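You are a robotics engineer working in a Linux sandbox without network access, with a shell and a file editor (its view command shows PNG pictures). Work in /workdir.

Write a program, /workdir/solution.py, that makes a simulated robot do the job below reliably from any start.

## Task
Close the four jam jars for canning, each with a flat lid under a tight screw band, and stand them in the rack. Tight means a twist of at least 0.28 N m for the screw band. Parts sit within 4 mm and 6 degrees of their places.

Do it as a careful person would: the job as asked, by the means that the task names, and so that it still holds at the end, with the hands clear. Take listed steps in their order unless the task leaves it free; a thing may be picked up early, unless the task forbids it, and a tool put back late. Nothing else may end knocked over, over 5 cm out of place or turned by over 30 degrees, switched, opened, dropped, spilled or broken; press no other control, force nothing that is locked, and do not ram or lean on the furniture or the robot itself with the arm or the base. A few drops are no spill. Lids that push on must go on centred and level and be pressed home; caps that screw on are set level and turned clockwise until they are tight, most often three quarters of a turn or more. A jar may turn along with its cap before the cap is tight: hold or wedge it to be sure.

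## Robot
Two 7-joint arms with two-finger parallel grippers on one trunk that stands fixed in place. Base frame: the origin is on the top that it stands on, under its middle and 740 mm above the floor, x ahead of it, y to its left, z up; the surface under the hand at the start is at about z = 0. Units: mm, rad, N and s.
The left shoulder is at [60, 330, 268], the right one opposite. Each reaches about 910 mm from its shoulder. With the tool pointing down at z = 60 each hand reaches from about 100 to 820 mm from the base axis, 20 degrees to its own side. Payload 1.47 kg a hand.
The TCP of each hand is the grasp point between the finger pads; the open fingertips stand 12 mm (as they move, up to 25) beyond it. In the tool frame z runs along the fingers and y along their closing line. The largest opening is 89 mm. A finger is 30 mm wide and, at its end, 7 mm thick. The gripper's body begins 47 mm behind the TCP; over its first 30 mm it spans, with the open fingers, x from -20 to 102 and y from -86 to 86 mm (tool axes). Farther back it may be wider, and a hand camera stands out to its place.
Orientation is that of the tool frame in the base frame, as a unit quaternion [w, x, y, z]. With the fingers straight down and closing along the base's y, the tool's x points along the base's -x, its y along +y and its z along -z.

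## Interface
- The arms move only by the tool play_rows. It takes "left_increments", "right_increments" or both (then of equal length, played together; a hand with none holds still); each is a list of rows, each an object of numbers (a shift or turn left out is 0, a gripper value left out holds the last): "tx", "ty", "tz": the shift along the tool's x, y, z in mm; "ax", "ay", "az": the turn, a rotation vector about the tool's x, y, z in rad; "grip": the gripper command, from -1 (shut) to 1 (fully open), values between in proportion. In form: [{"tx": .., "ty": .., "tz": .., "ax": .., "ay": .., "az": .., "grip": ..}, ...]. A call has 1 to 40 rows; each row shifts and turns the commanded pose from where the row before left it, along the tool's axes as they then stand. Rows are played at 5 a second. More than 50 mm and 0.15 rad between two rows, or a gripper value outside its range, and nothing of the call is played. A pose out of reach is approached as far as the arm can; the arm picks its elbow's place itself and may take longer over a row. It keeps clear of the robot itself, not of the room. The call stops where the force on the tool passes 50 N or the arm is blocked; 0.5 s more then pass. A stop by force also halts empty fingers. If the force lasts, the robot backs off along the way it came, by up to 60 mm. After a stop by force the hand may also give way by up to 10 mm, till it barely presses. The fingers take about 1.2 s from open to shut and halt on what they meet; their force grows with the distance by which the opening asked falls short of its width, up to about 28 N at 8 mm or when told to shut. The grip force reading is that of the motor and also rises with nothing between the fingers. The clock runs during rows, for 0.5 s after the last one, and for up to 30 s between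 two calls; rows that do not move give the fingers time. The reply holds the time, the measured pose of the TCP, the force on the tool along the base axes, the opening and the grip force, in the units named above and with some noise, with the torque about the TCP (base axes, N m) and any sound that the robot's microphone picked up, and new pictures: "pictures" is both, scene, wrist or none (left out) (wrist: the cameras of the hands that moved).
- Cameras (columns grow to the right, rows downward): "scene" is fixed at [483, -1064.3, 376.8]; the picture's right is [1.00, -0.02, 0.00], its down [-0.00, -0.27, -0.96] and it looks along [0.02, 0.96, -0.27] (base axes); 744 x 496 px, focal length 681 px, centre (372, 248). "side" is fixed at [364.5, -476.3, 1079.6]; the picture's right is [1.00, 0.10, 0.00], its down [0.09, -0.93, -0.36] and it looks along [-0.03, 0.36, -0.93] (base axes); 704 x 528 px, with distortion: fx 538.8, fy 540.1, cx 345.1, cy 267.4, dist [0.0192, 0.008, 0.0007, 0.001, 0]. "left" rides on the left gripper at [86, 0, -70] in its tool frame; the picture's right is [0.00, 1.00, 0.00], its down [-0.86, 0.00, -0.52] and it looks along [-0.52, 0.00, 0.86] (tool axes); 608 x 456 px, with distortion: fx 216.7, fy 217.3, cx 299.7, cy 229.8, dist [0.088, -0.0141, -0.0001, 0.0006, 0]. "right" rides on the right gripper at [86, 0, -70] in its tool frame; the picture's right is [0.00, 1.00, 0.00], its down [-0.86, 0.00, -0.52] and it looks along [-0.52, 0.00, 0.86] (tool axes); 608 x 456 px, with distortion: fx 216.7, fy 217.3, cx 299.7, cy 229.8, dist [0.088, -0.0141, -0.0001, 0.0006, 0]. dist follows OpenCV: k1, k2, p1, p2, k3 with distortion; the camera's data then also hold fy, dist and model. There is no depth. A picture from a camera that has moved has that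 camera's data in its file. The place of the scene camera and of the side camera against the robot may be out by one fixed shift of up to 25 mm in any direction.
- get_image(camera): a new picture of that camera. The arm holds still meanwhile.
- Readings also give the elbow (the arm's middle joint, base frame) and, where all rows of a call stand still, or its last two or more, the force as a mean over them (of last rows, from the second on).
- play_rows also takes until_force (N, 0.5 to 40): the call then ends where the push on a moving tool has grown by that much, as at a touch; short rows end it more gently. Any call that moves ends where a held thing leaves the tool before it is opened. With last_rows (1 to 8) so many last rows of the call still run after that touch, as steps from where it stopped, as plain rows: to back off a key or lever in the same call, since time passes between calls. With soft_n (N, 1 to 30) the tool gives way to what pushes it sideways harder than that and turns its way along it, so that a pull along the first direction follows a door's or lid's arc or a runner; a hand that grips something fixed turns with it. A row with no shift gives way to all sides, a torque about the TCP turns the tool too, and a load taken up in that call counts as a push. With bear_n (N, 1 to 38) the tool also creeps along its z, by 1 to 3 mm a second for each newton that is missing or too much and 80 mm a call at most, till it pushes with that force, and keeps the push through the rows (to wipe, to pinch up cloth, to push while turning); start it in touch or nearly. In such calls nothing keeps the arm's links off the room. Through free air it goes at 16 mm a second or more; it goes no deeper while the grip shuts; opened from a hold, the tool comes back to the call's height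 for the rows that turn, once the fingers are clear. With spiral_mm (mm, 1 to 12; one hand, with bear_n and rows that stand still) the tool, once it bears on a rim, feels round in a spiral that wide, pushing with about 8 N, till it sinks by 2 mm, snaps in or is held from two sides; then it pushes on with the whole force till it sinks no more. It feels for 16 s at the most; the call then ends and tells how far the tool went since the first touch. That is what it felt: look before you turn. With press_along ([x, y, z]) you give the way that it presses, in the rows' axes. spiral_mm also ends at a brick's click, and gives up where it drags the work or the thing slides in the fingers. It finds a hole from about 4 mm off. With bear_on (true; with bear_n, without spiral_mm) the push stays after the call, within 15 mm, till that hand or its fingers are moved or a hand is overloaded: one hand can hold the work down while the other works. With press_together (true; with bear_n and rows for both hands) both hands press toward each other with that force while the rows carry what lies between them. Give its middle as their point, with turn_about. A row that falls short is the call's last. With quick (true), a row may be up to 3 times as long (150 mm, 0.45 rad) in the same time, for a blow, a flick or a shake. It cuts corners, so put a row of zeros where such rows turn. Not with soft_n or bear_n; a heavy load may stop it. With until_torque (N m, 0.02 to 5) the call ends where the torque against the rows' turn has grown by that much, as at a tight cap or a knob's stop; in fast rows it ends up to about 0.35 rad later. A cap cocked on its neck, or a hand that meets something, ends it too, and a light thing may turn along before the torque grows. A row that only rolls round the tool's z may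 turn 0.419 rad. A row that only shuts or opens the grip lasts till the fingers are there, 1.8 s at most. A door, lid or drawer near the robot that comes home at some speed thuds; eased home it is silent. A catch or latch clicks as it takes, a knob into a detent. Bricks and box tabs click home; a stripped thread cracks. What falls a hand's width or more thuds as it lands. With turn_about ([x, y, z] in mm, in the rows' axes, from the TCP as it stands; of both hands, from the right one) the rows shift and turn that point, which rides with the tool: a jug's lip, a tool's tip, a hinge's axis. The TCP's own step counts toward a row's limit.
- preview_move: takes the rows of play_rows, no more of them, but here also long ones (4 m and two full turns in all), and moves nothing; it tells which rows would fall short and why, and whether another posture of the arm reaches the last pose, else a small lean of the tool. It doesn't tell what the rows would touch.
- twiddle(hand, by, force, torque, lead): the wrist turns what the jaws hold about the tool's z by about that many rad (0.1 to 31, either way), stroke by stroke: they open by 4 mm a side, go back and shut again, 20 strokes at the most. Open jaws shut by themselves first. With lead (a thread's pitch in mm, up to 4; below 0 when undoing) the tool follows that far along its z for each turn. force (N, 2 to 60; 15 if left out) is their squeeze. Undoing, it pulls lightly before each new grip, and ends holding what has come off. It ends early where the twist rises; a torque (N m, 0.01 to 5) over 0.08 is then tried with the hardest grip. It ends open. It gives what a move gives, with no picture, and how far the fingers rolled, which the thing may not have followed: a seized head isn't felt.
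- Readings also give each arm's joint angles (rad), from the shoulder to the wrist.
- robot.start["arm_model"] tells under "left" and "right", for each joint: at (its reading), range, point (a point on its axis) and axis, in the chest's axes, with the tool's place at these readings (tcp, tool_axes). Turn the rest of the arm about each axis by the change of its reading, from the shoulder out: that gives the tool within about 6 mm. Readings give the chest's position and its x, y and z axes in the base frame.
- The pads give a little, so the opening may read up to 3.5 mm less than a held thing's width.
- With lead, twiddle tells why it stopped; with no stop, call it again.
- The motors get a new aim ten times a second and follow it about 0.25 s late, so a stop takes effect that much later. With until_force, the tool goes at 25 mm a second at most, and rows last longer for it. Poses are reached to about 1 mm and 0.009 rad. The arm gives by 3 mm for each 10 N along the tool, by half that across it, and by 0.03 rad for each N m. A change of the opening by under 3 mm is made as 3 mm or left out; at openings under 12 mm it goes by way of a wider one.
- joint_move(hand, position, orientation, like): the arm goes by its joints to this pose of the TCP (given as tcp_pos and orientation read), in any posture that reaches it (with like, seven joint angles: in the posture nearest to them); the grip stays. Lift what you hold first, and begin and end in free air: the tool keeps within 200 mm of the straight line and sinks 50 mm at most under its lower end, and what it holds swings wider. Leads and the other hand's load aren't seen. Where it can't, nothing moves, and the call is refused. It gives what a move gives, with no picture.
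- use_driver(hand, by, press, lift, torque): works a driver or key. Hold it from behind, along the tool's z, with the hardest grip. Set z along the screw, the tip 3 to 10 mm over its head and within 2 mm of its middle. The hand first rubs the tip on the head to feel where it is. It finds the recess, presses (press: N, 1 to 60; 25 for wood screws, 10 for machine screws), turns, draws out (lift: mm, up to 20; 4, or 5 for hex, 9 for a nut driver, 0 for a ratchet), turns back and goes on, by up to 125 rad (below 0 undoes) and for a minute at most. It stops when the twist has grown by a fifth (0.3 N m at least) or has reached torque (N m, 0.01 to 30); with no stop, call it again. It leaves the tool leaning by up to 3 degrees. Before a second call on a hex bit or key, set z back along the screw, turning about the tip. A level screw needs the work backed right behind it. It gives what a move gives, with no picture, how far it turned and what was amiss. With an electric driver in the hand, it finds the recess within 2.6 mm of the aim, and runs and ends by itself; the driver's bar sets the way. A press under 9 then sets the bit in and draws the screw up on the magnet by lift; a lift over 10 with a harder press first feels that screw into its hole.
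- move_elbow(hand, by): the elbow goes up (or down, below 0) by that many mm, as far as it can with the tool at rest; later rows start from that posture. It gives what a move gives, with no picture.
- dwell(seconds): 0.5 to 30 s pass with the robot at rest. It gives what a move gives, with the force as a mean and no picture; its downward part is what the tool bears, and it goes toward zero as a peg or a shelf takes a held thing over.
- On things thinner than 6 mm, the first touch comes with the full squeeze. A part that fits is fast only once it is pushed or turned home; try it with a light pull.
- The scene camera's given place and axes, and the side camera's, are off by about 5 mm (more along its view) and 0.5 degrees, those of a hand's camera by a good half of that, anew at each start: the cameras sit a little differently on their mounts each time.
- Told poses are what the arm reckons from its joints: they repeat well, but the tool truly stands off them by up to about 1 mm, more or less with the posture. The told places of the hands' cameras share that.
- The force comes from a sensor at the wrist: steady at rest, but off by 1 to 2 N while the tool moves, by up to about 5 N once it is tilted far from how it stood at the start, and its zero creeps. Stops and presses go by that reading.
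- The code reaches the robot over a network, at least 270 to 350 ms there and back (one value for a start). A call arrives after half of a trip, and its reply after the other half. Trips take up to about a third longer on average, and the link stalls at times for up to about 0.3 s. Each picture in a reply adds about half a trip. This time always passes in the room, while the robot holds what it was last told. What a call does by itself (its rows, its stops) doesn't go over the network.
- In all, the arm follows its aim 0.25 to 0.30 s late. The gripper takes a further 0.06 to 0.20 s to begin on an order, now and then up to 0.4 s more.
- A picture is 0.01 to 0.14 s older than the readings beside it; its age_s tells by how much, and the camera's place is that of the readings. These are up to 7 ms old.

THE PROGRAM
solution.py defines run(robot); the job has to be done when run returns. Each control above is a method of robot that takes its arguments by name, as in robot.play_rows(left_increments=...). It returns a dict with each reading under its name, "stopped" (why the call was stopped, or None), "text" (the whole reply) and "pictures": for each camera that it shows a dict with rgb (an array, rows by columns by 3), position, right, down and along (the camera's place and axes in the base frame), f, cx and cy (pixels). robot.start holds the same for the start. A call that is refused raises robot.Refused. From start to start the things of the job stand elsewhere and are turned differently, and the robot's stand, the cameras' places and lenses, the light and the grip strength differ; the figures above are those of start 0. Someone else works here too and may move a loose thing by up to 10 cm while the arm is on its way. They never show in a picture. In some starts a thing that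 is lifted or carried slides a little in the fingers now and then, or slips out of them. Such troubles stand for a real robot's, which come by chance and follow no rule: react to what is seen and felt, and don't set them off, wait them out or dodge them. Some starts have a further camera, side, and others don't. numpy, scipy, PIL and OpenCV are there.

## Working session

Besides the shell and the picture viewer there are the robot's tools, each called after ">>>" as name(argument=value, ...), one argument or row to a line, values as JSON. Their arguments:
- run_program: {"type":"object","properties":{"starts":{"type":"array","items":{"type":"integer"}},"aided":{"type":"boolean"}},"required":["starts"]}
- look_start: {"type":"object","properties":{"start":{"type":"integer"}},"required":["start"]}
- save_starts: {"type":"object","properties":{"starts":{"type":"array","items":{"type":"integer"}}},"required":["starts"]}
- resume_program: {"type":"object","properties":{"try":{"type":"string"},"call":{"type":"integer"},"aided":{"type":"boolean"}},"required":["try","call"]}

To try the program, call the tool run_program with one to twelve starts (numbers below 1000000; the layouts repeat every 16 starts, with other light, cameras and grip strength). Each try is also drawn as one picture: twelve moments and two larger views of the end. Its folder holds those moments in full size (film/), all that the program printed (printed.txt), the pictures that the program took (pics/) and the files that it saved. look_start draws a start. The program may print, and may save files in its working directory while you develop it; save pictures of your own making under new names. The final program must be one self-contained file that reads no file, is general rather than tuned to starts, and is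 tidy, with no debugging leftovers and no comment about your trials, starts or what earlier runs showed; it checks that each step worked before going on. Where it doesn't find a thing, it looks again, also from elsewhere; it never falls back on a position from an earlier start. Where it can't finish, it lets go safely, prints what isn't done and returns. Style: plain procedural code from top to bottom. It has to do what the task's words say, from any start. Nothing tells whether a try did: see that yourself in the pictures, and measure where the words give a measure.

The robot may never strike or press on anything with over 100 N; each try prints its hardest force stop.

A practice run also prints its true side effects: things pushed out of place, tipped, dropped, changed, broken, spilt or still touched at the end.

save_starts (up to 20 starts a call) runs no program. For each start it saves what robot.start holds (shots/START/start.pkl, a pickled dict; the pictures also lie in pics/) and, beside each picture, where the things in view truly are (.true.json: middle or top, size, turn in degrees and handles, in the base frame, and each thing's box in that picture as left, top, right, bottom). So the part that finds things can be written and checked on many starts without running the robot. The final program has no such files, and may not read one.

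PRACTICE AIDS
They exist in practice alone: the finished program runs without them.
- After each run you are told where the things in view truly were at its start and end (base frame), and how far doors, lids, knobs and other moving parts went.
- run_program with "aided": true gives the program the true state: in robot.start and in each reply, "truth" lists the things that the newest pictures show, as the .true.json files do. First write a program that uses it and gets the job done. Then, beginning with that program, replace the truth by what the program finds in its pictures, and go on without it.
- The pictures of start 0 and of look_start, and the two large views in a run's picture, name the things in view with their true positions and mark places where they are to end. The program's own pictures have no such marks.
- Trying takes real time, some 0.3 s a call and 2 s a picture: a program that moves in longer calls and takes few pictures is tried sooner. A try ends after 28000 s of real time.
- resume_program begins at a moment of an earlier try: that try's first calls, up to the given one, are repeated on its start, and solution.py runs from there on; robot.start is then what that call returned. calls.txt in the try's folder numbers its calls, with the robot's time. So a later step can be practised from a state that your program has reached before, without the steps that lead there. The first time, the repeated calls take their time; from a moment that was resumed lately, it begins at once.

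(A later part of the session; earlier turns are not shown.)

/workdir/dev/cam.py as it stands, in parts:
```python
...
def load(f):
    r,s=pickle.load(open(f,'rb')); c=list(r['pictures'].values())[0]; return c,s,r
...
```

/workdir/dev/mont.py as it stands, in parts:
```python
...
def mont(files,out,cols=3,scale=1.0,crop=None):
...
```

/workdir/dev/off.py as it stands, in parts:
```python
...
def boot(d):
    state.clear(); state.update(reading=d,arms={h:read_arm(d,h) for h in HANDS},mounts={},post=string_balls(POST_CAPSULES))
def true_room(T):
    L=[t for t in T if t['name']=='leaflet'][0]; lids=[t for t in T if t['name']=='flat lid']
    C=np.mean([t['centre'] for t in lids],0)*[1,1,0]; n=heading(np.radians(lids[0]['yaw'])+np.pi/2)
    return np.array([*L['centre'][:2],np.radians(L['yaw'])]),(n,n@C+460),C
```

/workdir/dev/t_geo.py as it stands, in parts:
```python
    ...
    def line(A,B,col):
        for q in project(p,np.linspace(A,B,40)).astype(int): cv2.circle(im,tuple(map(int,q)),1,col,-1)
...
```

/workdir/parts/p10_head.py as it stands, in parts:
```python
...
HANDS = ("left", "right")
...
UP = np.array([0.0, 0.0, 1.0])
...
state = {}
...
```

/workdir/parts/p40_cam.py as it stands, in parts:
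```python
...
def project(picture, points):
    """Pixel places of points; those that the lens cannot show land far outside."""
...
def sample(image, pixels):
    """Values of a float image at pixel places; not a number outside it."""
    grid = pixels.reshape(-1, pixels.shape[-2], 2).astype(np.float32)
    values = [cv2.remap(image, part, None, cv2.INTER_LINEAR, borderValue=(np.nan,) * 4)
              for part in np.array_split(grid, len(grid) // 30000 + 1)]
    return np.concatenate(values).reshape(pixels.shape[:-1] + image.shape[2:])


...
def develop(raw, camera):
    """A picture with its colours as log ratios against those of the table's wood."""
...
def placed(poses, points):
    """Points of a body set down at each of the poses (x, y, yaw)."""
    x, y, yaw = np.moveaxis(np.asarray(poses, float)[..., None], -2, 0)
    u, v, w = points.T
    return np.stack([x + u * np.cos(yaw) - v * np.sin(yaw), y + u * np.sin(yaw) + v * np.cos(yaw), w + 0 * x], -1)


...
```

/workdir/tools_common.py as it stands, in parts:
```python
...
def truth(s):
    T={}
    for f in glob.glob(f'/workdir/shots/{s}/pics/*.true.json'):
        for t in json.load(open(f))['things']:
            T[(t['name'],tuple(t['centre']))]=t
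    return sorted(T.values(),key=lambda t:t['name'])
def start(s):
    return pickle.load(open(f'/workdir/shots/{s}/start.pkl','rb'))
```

```bash
cd /workdir; cat parts/p40_cam.py parts/p45_room.py; cat dev/off.py tools_common.py dev/mont.py
```

```text
# ---------------------------------------------------------------- pictures

def project(picture, points):
    """Pixel places of points; those that the lens cannot show land far outside."""
    local = (points - picture["position"]) @ picture["axes"]
    depth = np.maximum(local[..., 2], 1e-6)
    x, y = local[..., 0] / depth, local[..., 1] / depth
    square = x * x + y * y
    k1, k2, p1, p2, k3 = picture.get("dist", np.zeros(5))
    gain = 1 + square * (k1 + square * (k2 + square * k3))
    column = picture["cx"] + picture["f"] * (x * gain + 2 * p1 * x * y + p2 * (square + 2 * x * x))
    row = picture["cy"] + picture["fy"] * (y * gain + 2 * p2 * x * y + p1 * (square + 2 * y * y))
    return np.where((square < 3.5)[..., None], np.stack([column, row], -1), -1e4)


def sample(image, pixels):
    """Values of a float image at pixel places; not a number outside it."""
    grid = pixels.reshape(-1, pixels.shape[-2], 2).astype(np.float32)
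    values = [cv2.remap(image, part, None, cv2.INTER_LINEAR, borderValue=(np.nan,) * 4)
              for part in np.array_split(grid, len(grid) // 30000 + 1)]
    return np.concatenate(values).reshape(pixels.shape[:-1] + image.shape[2:])


def ramp(values, zero, one):
    return np.clip((values - zero) / (one - zero), 0, 1)


def cover(mask, picture, points):
    """Clear the mask where the convex body through the points shows in the picture."""
    pixels = project(picture, points).reshape(-1, 2)
    pixels = pixels[pixels[:, 0] > -9e3]
    if len(pixels) > 2:
        cv2.fillConvexPoly(mask, cv2.convexHull(pixels.astype(np.int32)), 0)


def clear_of_robot(picture):
    """Mask of the pixels that show no part of the robot."""
    mask = np.ones(picture["rgb"].shape[:2], np.uint8)
    bodies = [(state["post"][:, 1:4], state["post"][:, 4])]
    for hand in HANDS:
        middles, radii, _ = arm_balls(hand, joints(hand), opening_of(hand))
        bodies.append((middles[0], radii))
    rays = np.array([ray for ray in itertools.product((-1, 0, 1), repeat=3) if any(ray)], float)
    rays /= length(rays)[:, None]
    for middles, radii in bodies:
        for middle, radius in zip(middles, radii):
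            if length(middle - picture["position"]) > radius + 25:
                cover(mask, picture, middle + (1.05 * radius + 3) * rays)
    return mask


def develop(raw, camera):
    """A picture with its colours as log ratios against those of the table's wood."""
    picture = dict(raw, camera=camera, fy=raw.get("fy", raw["f"]))
    picture["told"] = (np.array(raw["position"]), np.stack([raw["right"], raw["down"], raw["along"]], 1))
    remount(picture, state["mounts"].get(camera, np.zeros(6)))
    picture["clear"] = clear_of_robot(picture)
    logs = np.log(cv2.GaussianBlur(raw["rgb"].astype(np.float32), (0, 0), 0.7) + 6)
    across = np.stack(np.meshgrid(np.arange(50, 750, 10), np.arange(-400, 400, 10), [0]), -1)[:, :, 0]
    table = sample(np.dstack([logs, picture["clear"]]), project(picture, across)).reshape(-1, 4)
    table = table[table[:, 3] == 1, :3]
    if len(table) < 100:
        table = logs[picture["clear"] > 0]
    red, blue = table[:, 0] - table[:, 1], table[:, 2] - table[:, 1]
    brown = (red > 0.14) & (red < 0.65) & (blue < -0.08)
    r, g, b = (logs - np.median(table[brown] if brown.sum() > 30 else table, 0)).transpose(2, 0, 1)
    picture.update(red=r - g, yellow=2 * g - r - b, warm=r - b, light=g)
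    return picture


def remount(picture, mount):
    """Correct the camera's told place by a shift and a turn in its own axes."""
    position, axes = picture["told"]
    picture["position"] = position + axes @ mount[:3]
    picture["axes"] = axes @ turn(mount[3:])


def masked(picture, image):
    return np.where(picture["clear"] > 0, image, np.nan).astype(np.float32)


def placed(poses, points):
    """Points of a body set down at each of the poses (x, y, yaw)."""
    x, y, yaw = np.moveaxis(np.asarray(poses, float)[..., None], -2, 0)
    u, v, w = points.T
    return np.stack([x + u * np.cos(yaw) - v * np.sin(yaw), y + u * np.sin(yaw) + v * np.cos(yaw), w + 0 * x], -1)


def climb(score, guess, steps, rounds):
    """Pattern search: the best parameters near a guess and their score."""
    pattern = np.array(list(itertools.product((0, -1, 1), repeat=len(steps)))) * steps
    for _ in range(8 * rounds):
        scores = score(guess + pattern)
        guess = guess + pattern[scores.argmax()]
        if scores.argmax() == 0:
            pattern, rounds = pattern / 2, rounds - 1
            if rounds == 0:
                break
    return guess, scores.max()


# ---------------------------------------------------------------- the room

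def contrast(pictures, images, inside, outside):
    """Mean step of the images from points outside an outline to those inside, over all pictures."""
    return sum(np.nan_to_num(sample(image, project(picture, inside)) - sample(image, project(picture, outside)))
               for picture, image in zip(pictures, images)).mean(-1)


def find_leaflet(pictures):
    """Pose of the standing leaflet, from the outline of its pale sheet, and how plainly it shows."""
    paper = [masked(picture, ramp(picture["red"], -0.08, -0.17) * ramp(picture["yellow"], 0.2, 0.1)
                    * ramp(picture["warm"], -0.9, -0.7) * ramp(cv2.dilate(picture["light"], None), -0.35, 0.35))
             for picture in pictures]
    share = np.linspace(0.06, 0.94, 12)[:, None]
    outline = np.vstack([SHEET[k - 1] + share * (SHEET[k] - SHEET[k - 1]) for k in range(4)])
    inward = np.repeat([SHEET[k - 2] - SHEET[k - 1] for k in range(4)], len(share), 0)
    inward /= length(inward)[:, None]

    def score(poses, widths):
        return sum(contrast(pictures, paper, placed(poses, outline + width * inward),
                            placed(poses, (outline - width * inward).clip([-999, -999, 0])))
                   for width in widths) / len(widths)

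    poses = np.array(list(itertools.product(range(150, 900, 25), range(-600, 601, 25), np.arange(-3.1, 3.1, 0.13))))
    poses = poses[(heading(poses[:, 2] + np.pi / 2)[:, :2] * (poses[:, :2] - [150, 0])).sum(1) > 100]
    leads = poses[np.argsort(-score(poses, [25]))[:12]]
    return max((climb(lambda tried: score(tried, [5, 10, 18]), lead, [12, 12, 0.06], 3) for lead in leads),
               key=lambda fit: fit[1])


def find_wall(pictures, leaflet):
    """Normal and distance of the table's back edge behind the leaflet, where the wall rises."""
    wood = [masked(picture, ramp(picture["red"], -0.22, -0.12) * ramp(picture["yellow"], 0.25, 0.15))
            for picture in pictures]
    line = np.linspace(-750, 750, 100)[:, None] * [1, 0, 0]
    poses = np.array([(*(leaflet[:2] + back * heading(leaflet[2] + skew + np.pi / 2)[:2]), leaflet[2] + skew)
                      for back in range(90, 330, 6) for skew in np.arange(-0.45, 0.46, 0.015)])
    scores = sum(contrast(pictures, wood, placed(poses, line - [0, width, 0]), placed(poses, line + [0, width, 0]))
                 for width in (8, 20, 40))
    x, y, yaw = poses[scores.argmax()]
    normal = heading(yaw + np.pi / 2)
    return normal, normal @ [x, y, 0]


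def hide_leaflet(picture):
    """Keep the leaflet, whose drawings look like the things, out of the search."""
    corners = np.vstack([SHEET, SHEET[:2] * [1, -1, 1]]) * 1.03
    edges = np.vstack([np.linspace(a, b, 12) for a, b in itertools.combinations(corners, 2)])
    cover(picture["clear"], picture, placed(state["leaflet"], edges))

import sys,os,glob,time; sys.path[:0]=['/workdir/dev','/workdir']
from tools_common import *; from mont import mont
for f in sorted(glob.glob('/workdir/parts/p*.py')): exec(compile(open(f).read(),f,'exec'))
np.set_printoptions(precision=2,suppress=True,linewidth=170)
def boot(d):
    state.clear(); state.update(reading=d,arms={h:read_arm(d,h) for h in HANDS},mounts={},post=string_balls(POST_CAPSULES))
def true_room(T):
    L=[t for t in T if t['name']=='leaflet'][0]; lids=[t for t in T if t['name']=='flat lid']
    C=np.mean([t['centre'] for t in lids],0)*[1,1,0]; n=heading(np.radians(lids[0]['yaw'])+np.pi/2)
    return np.array([*L['centre'][:2],np.radians(L['yaw'])]),(n,n@C+460),C
import json,glob,pickle,numpy as np
def truth(s):
    T={}
    for f in glob.glob(f'/workdir/shots/{s}/pics/*.true.json'):
        for t in json.load(open(f))['things']:
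            T[(t['name'],tuple(t['centre']))]=t
    return sorted(T.values(),key=lambda t:t['name'])
def start(s):
    return pickle.load(open(f'/workdir/shots/{s}/start.pkl','rb'))
import sys
from PIL import Image, ImageDraw
def mont(files,out,cols=3,scale=1.0,crop=None):
    ims=[]
    for f in files:
        im=Image.open(f).convert('RGB') if isinstance(f,str) else Image.fromarray(f)
        if crop: im=im.crop(crop)
        im=im.resize((int(im.width*scale),int(im.height*scale)),Image.LANCZOS)
        if isinstance(f,str): ImageDraw.Draw(im).text((3,3),f.split('/')[-1],fill=(0,255,255))
        ims.append(im)
    w=max(i.width for i in ims);h=max(i.height for i in ims)
    W=Image.new('RGB',(w*min(cols,len(ims)),h*((len(ims)+cols-1)//cols)))
    for k,i in enumerate(ims): W.paste(i,((k%cols)*w,(k//cols)*h))
    W.save(out)
if __name__=='__main__':
    mont(sys.argv[3:],'/workdir/view/m.png',int(sys.argv[1]),float(sys.argv[2]))
```

View /workdir/start0/pics/000_side.png

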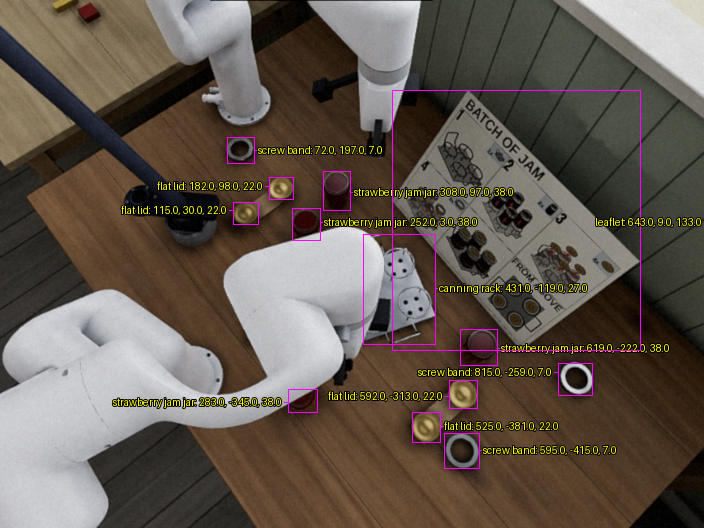

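```bash
cd /workdir; ls runs/002_start4 runs/003_start4; cat dev/mot0.py; python -c "
from tools_common import *
for t in truth(0): print(t)
"
```

```text
runs/002_start4:
band_0.pkl
band_90.pkl
band_hi.pkl
band_m90.pkl
calls.txt
film
film.png
jar_0.pkl
jar_90.pkl
jar_hi.pkl
jar_m90.pkl
lid_0.pkl
lid_90.pkl
lid_hi.pkl
lid_m90.pkl
pics
pole_a.pkl
pole_b.pkl
printed.txt
rack_a.pkl
rack_b.pkl
scene1.pkl
scene2.pkl
side2.pkl
solution.py

runs/003_start4:
band_grip.pkl
band_over.pkl
band_pre.pkl
band_up.pkl
calls.txt
film
film.png
lid_grip.pkl
lid_over.pkl
lid_pre.pkl
lid_up.pkl
pics
printed.txt
solution.py
import time, pickle
def call(name,**a):
    t=time.time(); r=getattr(state['robot'],name)(**a); state['n']+=1
    if 'left_tcp_pos' in r: state['r']=r
    h=a.get('hand') or ('left' if 'left_increments' in a else 'right')
    if 'left_tcp_pos' in r:
        R=pose(h)[1]
        ex={k:v for k,v in r.items() if k not in state['keys'] and k!='truth' and 'joints allow' not in k and 'mean force' not in k and 'stopped in' not in k}
        print(f"[{state['n']}] {name[:5]} {h[0]} t={r['time']} ({time.time()-t:.0f}s) p={r[h+'_tcp_pos']} yaw={np.degrees(bearing(R[:,0])):.1f} F={r[h+'_force']} T={r[h+'_torque']} w={r[h+'_gripper_width']} gf={r[h+'_grip_force']} {(r['stopped'] or '')[:90]}",ex or '')
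    return r
def pose(h):
    r=state['r']; q=r[h+'_orientation']
    return np.array(r[h+'_tcp_pos'],float), Rotation.from_quat([q[1],q[2],q[3],q[0]]).as_matrix()
def joints(h): return np.array(state['r'][h+'_joint angles'])
def play(h,rows,**k): return call('play_rows',**{h+'_increments':rows},**k)
def slide(h,p,R=None,step=45,**k):
    p0,R0=pose(h); R=R0 if R is None else R; p=np.array(p,float); a=turn_vector(R0.T@R)
    n=int(max(1,np.ceil(length(p-p0)/step),np.ceil(length(a)/0.14)))
    rows=[dict(zip(('tx','ty','tz','ax','ay','az'),map(float,[*((R0@turn(a*i/n)).T@(p-p0)/n),*(a/n)]))) for i in range(n)]
    return play(h,rows,**k)
def grip(h,w,**k): return play(h,[{'grip':w/44.5-1}],**k)
def swing(h,q):
    p,R,_=forward(h,q); x=Rotation.from_matrix(R[0]).as_quat()
    r=call('joint_move',hand=h,position=p[0].tolist(),orientation=[x[3],x[0],x[1],x[2]],like=list(map(float,q)))
    print('      perr',(pose(h)[0]-p[0]).round(1),'qerr',(joints(h)-q).round(2)); return r
def go(h,p,roll=0.):
    p=np.array(p,float); R=tool_down(bearing(p-state['arms'][h]['shoulder'])+roll)
    q,ok=solve(h,p[None],R[None],elbow_up(h,p[None],R[None])); swing(h,q[0]); return R
def tr(near,rad=45):
    print('      ',[(t['name'][-4:],t['centre'],t['yaw'],t['tilt'],t['foot_top_z']) for t in state['r'].get('truth',[]) if np.hypot(t['centre'][0]-near[0],t['centre'][1]-near[1])<rad])
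def init(robot):
    state.update(robot=robot,r=robot.start,n=0,keys=set(robot.start)); state['arms']={h:read_arm(robot.start,h) for h in HANDS}
{'name': 'canning rack', 'centre': [431.0, -119.0, 27.0], 'size': [230.0, 160.0, 53.0], 'yaw': 115.0, 'tilt': 0, 'foot_top_z': [0.0, 53.0], 'box': [98, 114, 250, 242]}
{'name': 'flat lid', 'centre': [182.0, 98.0, 22.0], 'size': [53.0, 53.0, 5.0], 'yaw': -45.0, 'tilt': 0, 'foot_top_z': [20.0, 25.0]}
{'name': 'flat lid', 'centre': [592.0, -313.0, 22.0], 'size': [53.0, 53.0, 5.0], 'yaw': -45.0, 'tilt': 0, 'foot_top_z': [20.0, 25.0], 'box': [85, 256, 118, 278]}
{'name': 'flat lid', 'centre': [115.0, 30.0, 22.0], 'size': [53.0, 53.0, 5.0], 'yaw': -45.0, 'tilt': 0, 'foot_top_z': [20.0, 25.0]}
{'name': 'flat lid', 'centre': [525.0, -381.0, 22.0], 'size': [53.0, 53.0, 5.0], 'yaw': -45.0, 'tilt': 0, 'foot_top_z': [20.0, 25.0], 'box': [22, 226, 61, 252]}
{'name': 'leaflet', 'centre': [643.0, 9.0, 133.0], 'size': [420.0, 193.0, 265.0], 'yaw': -48.0, 'tilt': 0, 'foot_top_z': [0.0, 265.0], 'box': [177, 187, 417, 413]}
{'name': 'screw band', 'centre': [72.0, 197.0, 7.0], 'size': [61.0, 61.0, 14.0], 'yaw': 164.0, 'tilt': 0, 'foot_top_z': [0.0, 15.0]}
{'name': 'screw band', 'centre': [815.0, -259.0, 7.0], 'size': [61.0, 61.0, 14.0], 'yaw': -96.0, 'tilt': 0, 'foot_top_z': [0.0, 15.0]}
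{'name': 'screw band', 'centre': [186.0, -224.0, 7.0], 'size': [61.0, 61.0, 14.0], 'yaw': -51.0, 'tilt': 0, 'foot_top_z': [0.0, 15.0], 'box': [-4, -13, 52, 5]}
{'name': 'screw band', 'centre': [595.0, -415.0, 7.0], 'size': [61.0, 61.0, 14.0], 'yaw': 139.0, 'tilt': 0, 'foot_top_z': [0.0, 15.0], 'box': [30, 250, 75, 279]}
{'name': 'strawberry jam jar', 'centre': [252.0, 3.0, 38.0], 'size': [58.0, 58.0, 76.0], 'yaw': 153.0, 'tilt': 0, 'foot_top_z': [0.0, 76.0], 'box': [195, 4, 263, 82]}
{'name': 'strawberry jam jar', 'centre': [619.0, -222.0, 38.0], 'size': [58.0, 58.0, 76.0], 'yaw': 120.0, 'tilt': 0, 'foot_top_z': [0.0, 76.0], 'box': [122, 259, 176, 306]}
{'name': 'strawberry jam jar', 'centre': [308.0, 97.0, 38.0], 'size': [58.0, 58.0, 76.0], 'yaw': 130.0, 'tilt': 0, 'foot_top_z': [0.0, 76.0], 'box': [290, 78, 336, 133]}
{'name': 'strawberry jam jar', 'centre': [283.0, -345.0, 38.0], 'size': [58.0, 58.0, 76.0], 'yaw': -98.0, 'tilt': 0, 'foot_top_z': [0.0, 76.0], 'box': [-23, 57, -3, 100]}
```

```bash
cd /workdir; cat > dev/plan_view.py <<'EOF'
from off import *
from PIL import Image, ImageDraw
SC=0.36
def P(p): return (250-p[1]*SC, 380-p[0]*SC)
def draw_layout(s):
    T=truth(s); im=Image.new('RGB',(500,450),'white'); d=ImageDraw.Draw(im)
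    def circ(c,r,col,fill=None): x,y=P(c); d.ellipse([x-r*SC,y-r*SC,x+r*SC,y+r*SC],outline=col,fill=fill)
    L,(n,o),C=true_room(T)
    t=np.cross(n,UP); d.line([P(n*o+t*1500),P(n*o-t*1500)],fill='green',width=2)
    for y in (330,-330): circ((60,y),60,'gray','lightgray'); circ((60,y),715,'lightblue')
    circ((0,0),45,'black','black')
    for k in T:
        c=k['centre']; nm=k['name']
        if nm in('leaflet','canning rack'):
            a,b=k['size'][0]/2,k['size'][1]/2
            pts=placed([c[0],c[1],np.radians(k['yaw'])],np.array([[a,b,0],[-a,b,0],[-a,-b,0],[a,-b,0]]))
            d.polygon([P(p) for p in pts],outline='blue' if nm!='leaflet' else 'brown')
        else: circ(c,k['size'][0]/2,'black',{'flat lid':'gold','screw band':'gray'}.get(nm,'red'))
    d.text((3,3),str(s),fill='black')
    return im,d
if __name__=='__main__':
    mont([np.array(draw_layout(s)[0]) for s in range(16)],'view/m.png',4)
EOF
python dev/plan_view.py
```

```text
(no output)
```

View /workdir/view/m.png

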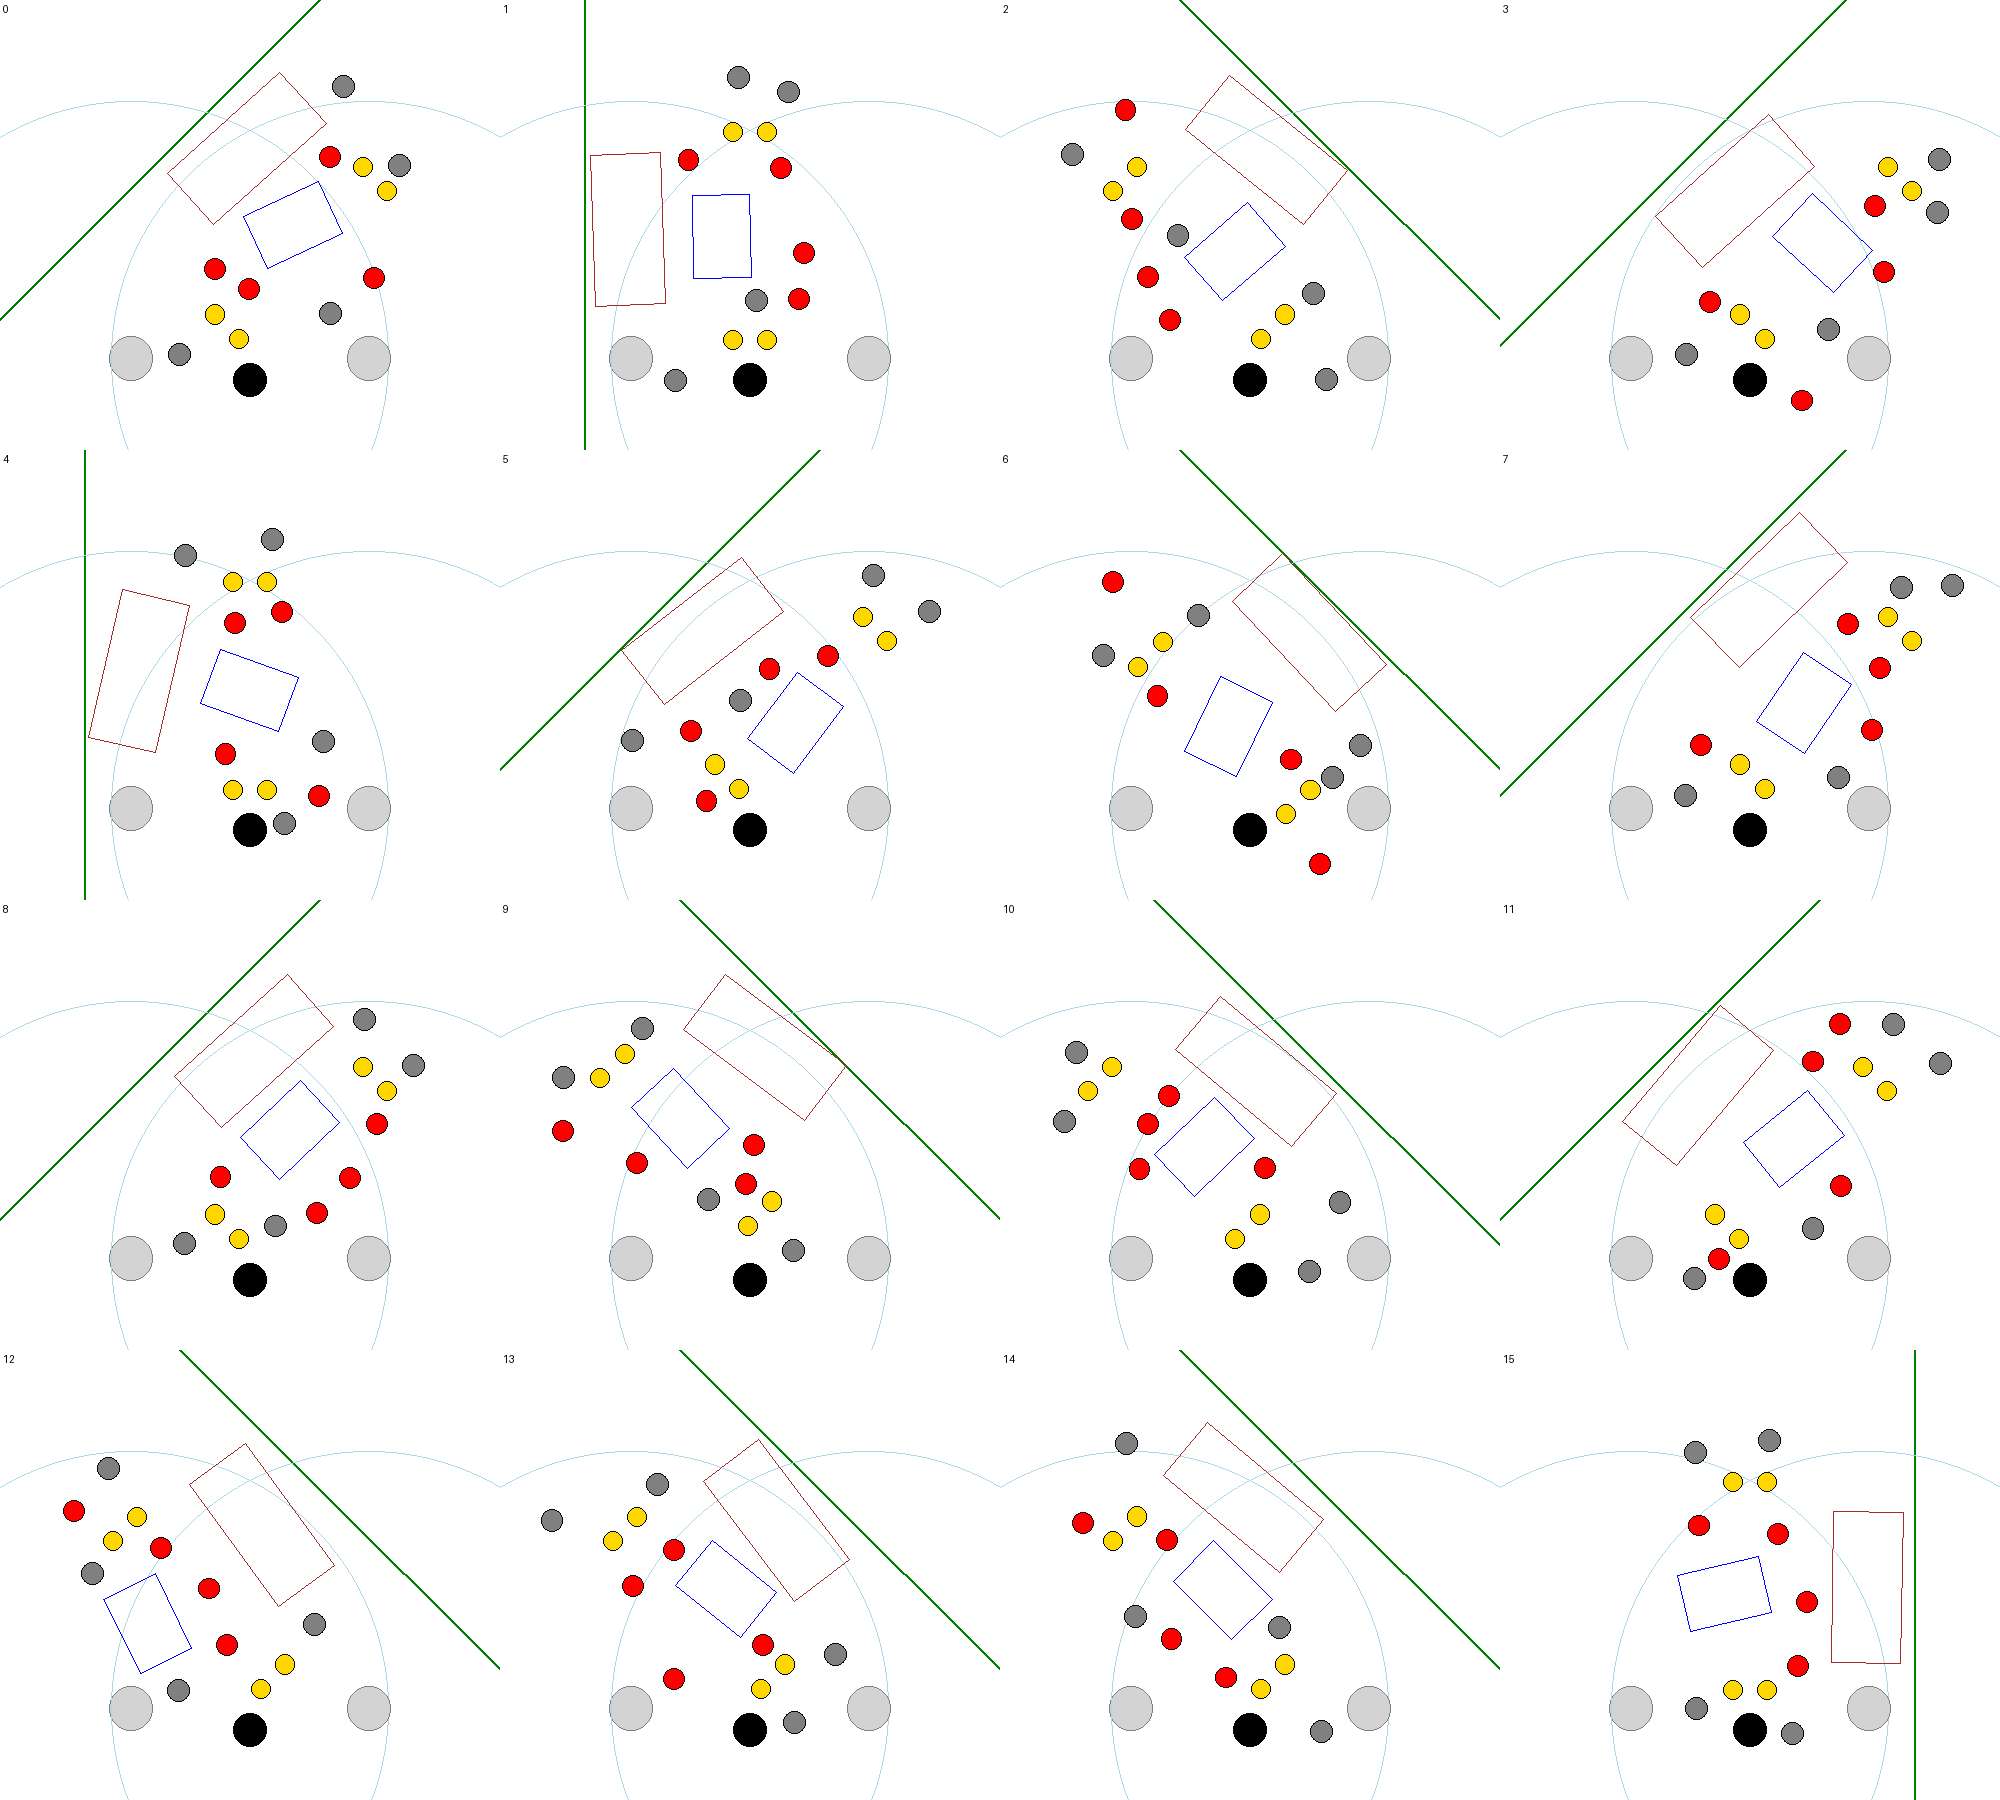

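```bash
cd /workdir; cat > /tmp/a.py <<'EOF'
import sys; sys.path.insert(0,'/workdir/dev')
from off import *
d=start(4); boot(d)
print(d['arm_model']['left']['range'], d['arm_model']['right']['range'])
ims=[]
for n in ['rack_a','rack_b']:
    g,r=pickle.load(open(f'runs/002_start4/{n}.pkl','rb'))
    for c,p in g['pictures'].items():
        print(c,p['position'],r[c+'_tcp_pos']); ims.append(p['rgb'])
mont(ims,'view/m.png',2,1.6)
print([t for t in truth(4) if 'rack' in t['name']])
for s in range(32):
    d=start(s); L,(n,o),C=true_room(truth(s))
    print(s,[ (np.round(d[h+'_tcp_pos']).astype(int).tolist(), int(o-n@d[h+'_tcp_pos'])) for h in HANDS])
EOF
python /tmp/a.py
```

```text
[[-3.05433, 3.05433], [-2.02458, 2.05949], [-3.05433, 3.05433], [-0.05236, 3.15905], [-3.05433, 3.05433], [-1.65806, 3.10669], [-3.05433, 3.05433]] [[-3.05433, 3.05433], [-2.02458, 2.05949], [-3.05433, 3.05433], [-0.05236, 3.15905], [-3.05433, 3.05433], [-1.65806, 3.10669], [-3.05433, 3.05433]]
right [410.5 -80.4 220.4] [388.4, 2.8, 150.5]
right [470.7  23.2 170. ] [386.9, 1.0, 99.6]
[{'name': 'canning rack', 'centre': [387.0, 2.0, 27.0], 'size': [230.0, 160.0, 53.0], 'yaw': 70.0, 'tilt': 0, 'foot_top_z': [0.0, 53.0], 'box': [28, 9, 267, 202]}]
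0 [([384, 80, 305], 281), ([362, -290, 334], 558)]
1 [([413, 208, 266], 251), ([393, -552, 294], 1011)]
2 [([369, 332, 350], 584), ([462, 0, 321], 283)]
3 [([460, -52, 247], 271), ([456, -474, 340], 572)]
4 [([435, 159, 266], 300), ([416, -263, 348], 723)]
5 [([459, 52, 262], 248), ([380, -322, 325], 568)]
6 [([416, 203, 288], 459), ([375, -114, 335], 264)]
7 [([390, -36, 326], 309), ([348, -405, 329], 600)]
8 [([463, -1, 304], 283), ([449, -369, 248], 553)]
9 [([406, 350, 295], 570), ([463, -3, 305], 280)]
10 [([407, 417, 269], 566), ([389, 46, 350], 317)]
11 [([463, 2, 245], 281), ([474, -426, 307], 575)]
12 [([359, 508, 320], 715), ([386, 64, 298], 381)]
13 [([468, 412, 284], 570), ([460, -54, 269], 246)]
14 [([462, 444, 246], 597), ([462, 8, 284], 289)]
15 [([419, 196, 244], 656), ([431, -169, 296], 290)]
16 [([520, 33, 242], 218), ([481, -429, 311], 572)]
17 [([334, 206, 351], 254), ([450, -105, 283], 564)]
18 [([466, 375, 303], 545), ([462, 19, 312], 296)]
19 [([385, -74, 329], 340), ([386, -512, 329], 649)]
20 [([438, 148, 280], 311), ([411, -214, 261], 673)]
21 [([510, -16, 294], 260), ([468, -358, 297], 531)]
22 [([342, 190, 338], 502), ([439, -145, 279], 197)]
23 [([463, -16, 337], 244), ([348, -467, 268], 644)]
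24 [([463, 18, 276], 270), ([370, -372, 313], 611)]
25 [([375, 398, 347], 626), ([388, -53, 300], 298)]
26 [([386, 422, 351], 585), ([510, 26, 299], 217)]
27 [([532, 75, 265], 180), ([420, -463, 261], 640)]
28 [([428, 467, 300], 636), ([388, 48, 299], 369)]
29 [([447, 380, 274], 562), ([385, -69, 347], 288)]
30 [([437, 363, 302], 557), ([543, -38, 302], 199)]
31 [([427, 178, 244], 637), ([427, -179, 301], 281)]
```

View /workdir/view/m.png

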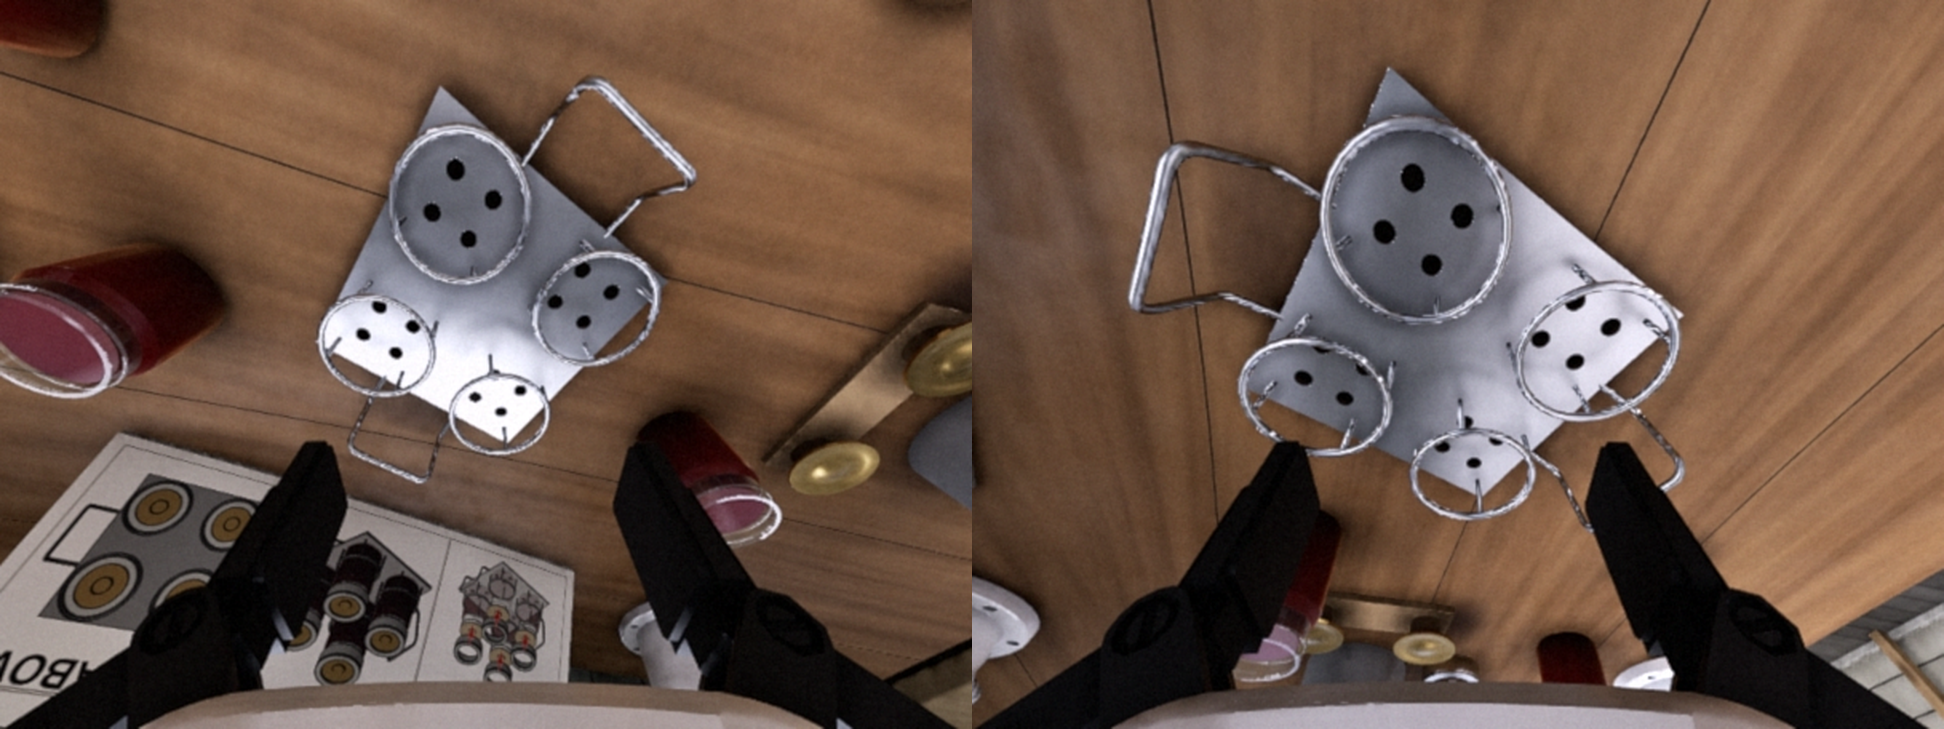

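```bash
cd /workdir; cat > /tmp/a.py <<'EOF'
import sys; sys.path.insert(0,'/workdir/dev')
from off import *
d=start(4); boot(d)
pics=[]
for n in ['rack_a','rack_b']:
    g,r=pickle.load(open(f'runs/002_start4/{n}.pkl','rb')); state['reading']=r
    for c,p in g['pictures'].items(): pics.append(develop(p,c))
ims=[]
for z in (3,35):
  for p in pics:
    u=np.arange(-125,125,.25); G=np.stack([*np.meshgrid(u,-u[100:-100]),np.full((800,1000),z)],-1)
    W=placed([387,2,np.radians(70)],G.reshape(-1,3)).reshape(G.shape)
    im=np.nan_to_num(sample(p['rgb'].astype(np.float32),project(p,W))).astype(np.uint8)
    for k in range(20,1000,40): im[::6,k]=(0,255,0)
    for k in range(0,800,40): im[k,::6]=(0,255,0)
    im[400,:]=im[:,500][0]=(255,0,0); im[:,500]=(255,0,0)
    ims.append(im)
mont(ims,'view/m.png',2,.9)
EOF
python /tmp/a.py
```

```text
(no output)
```

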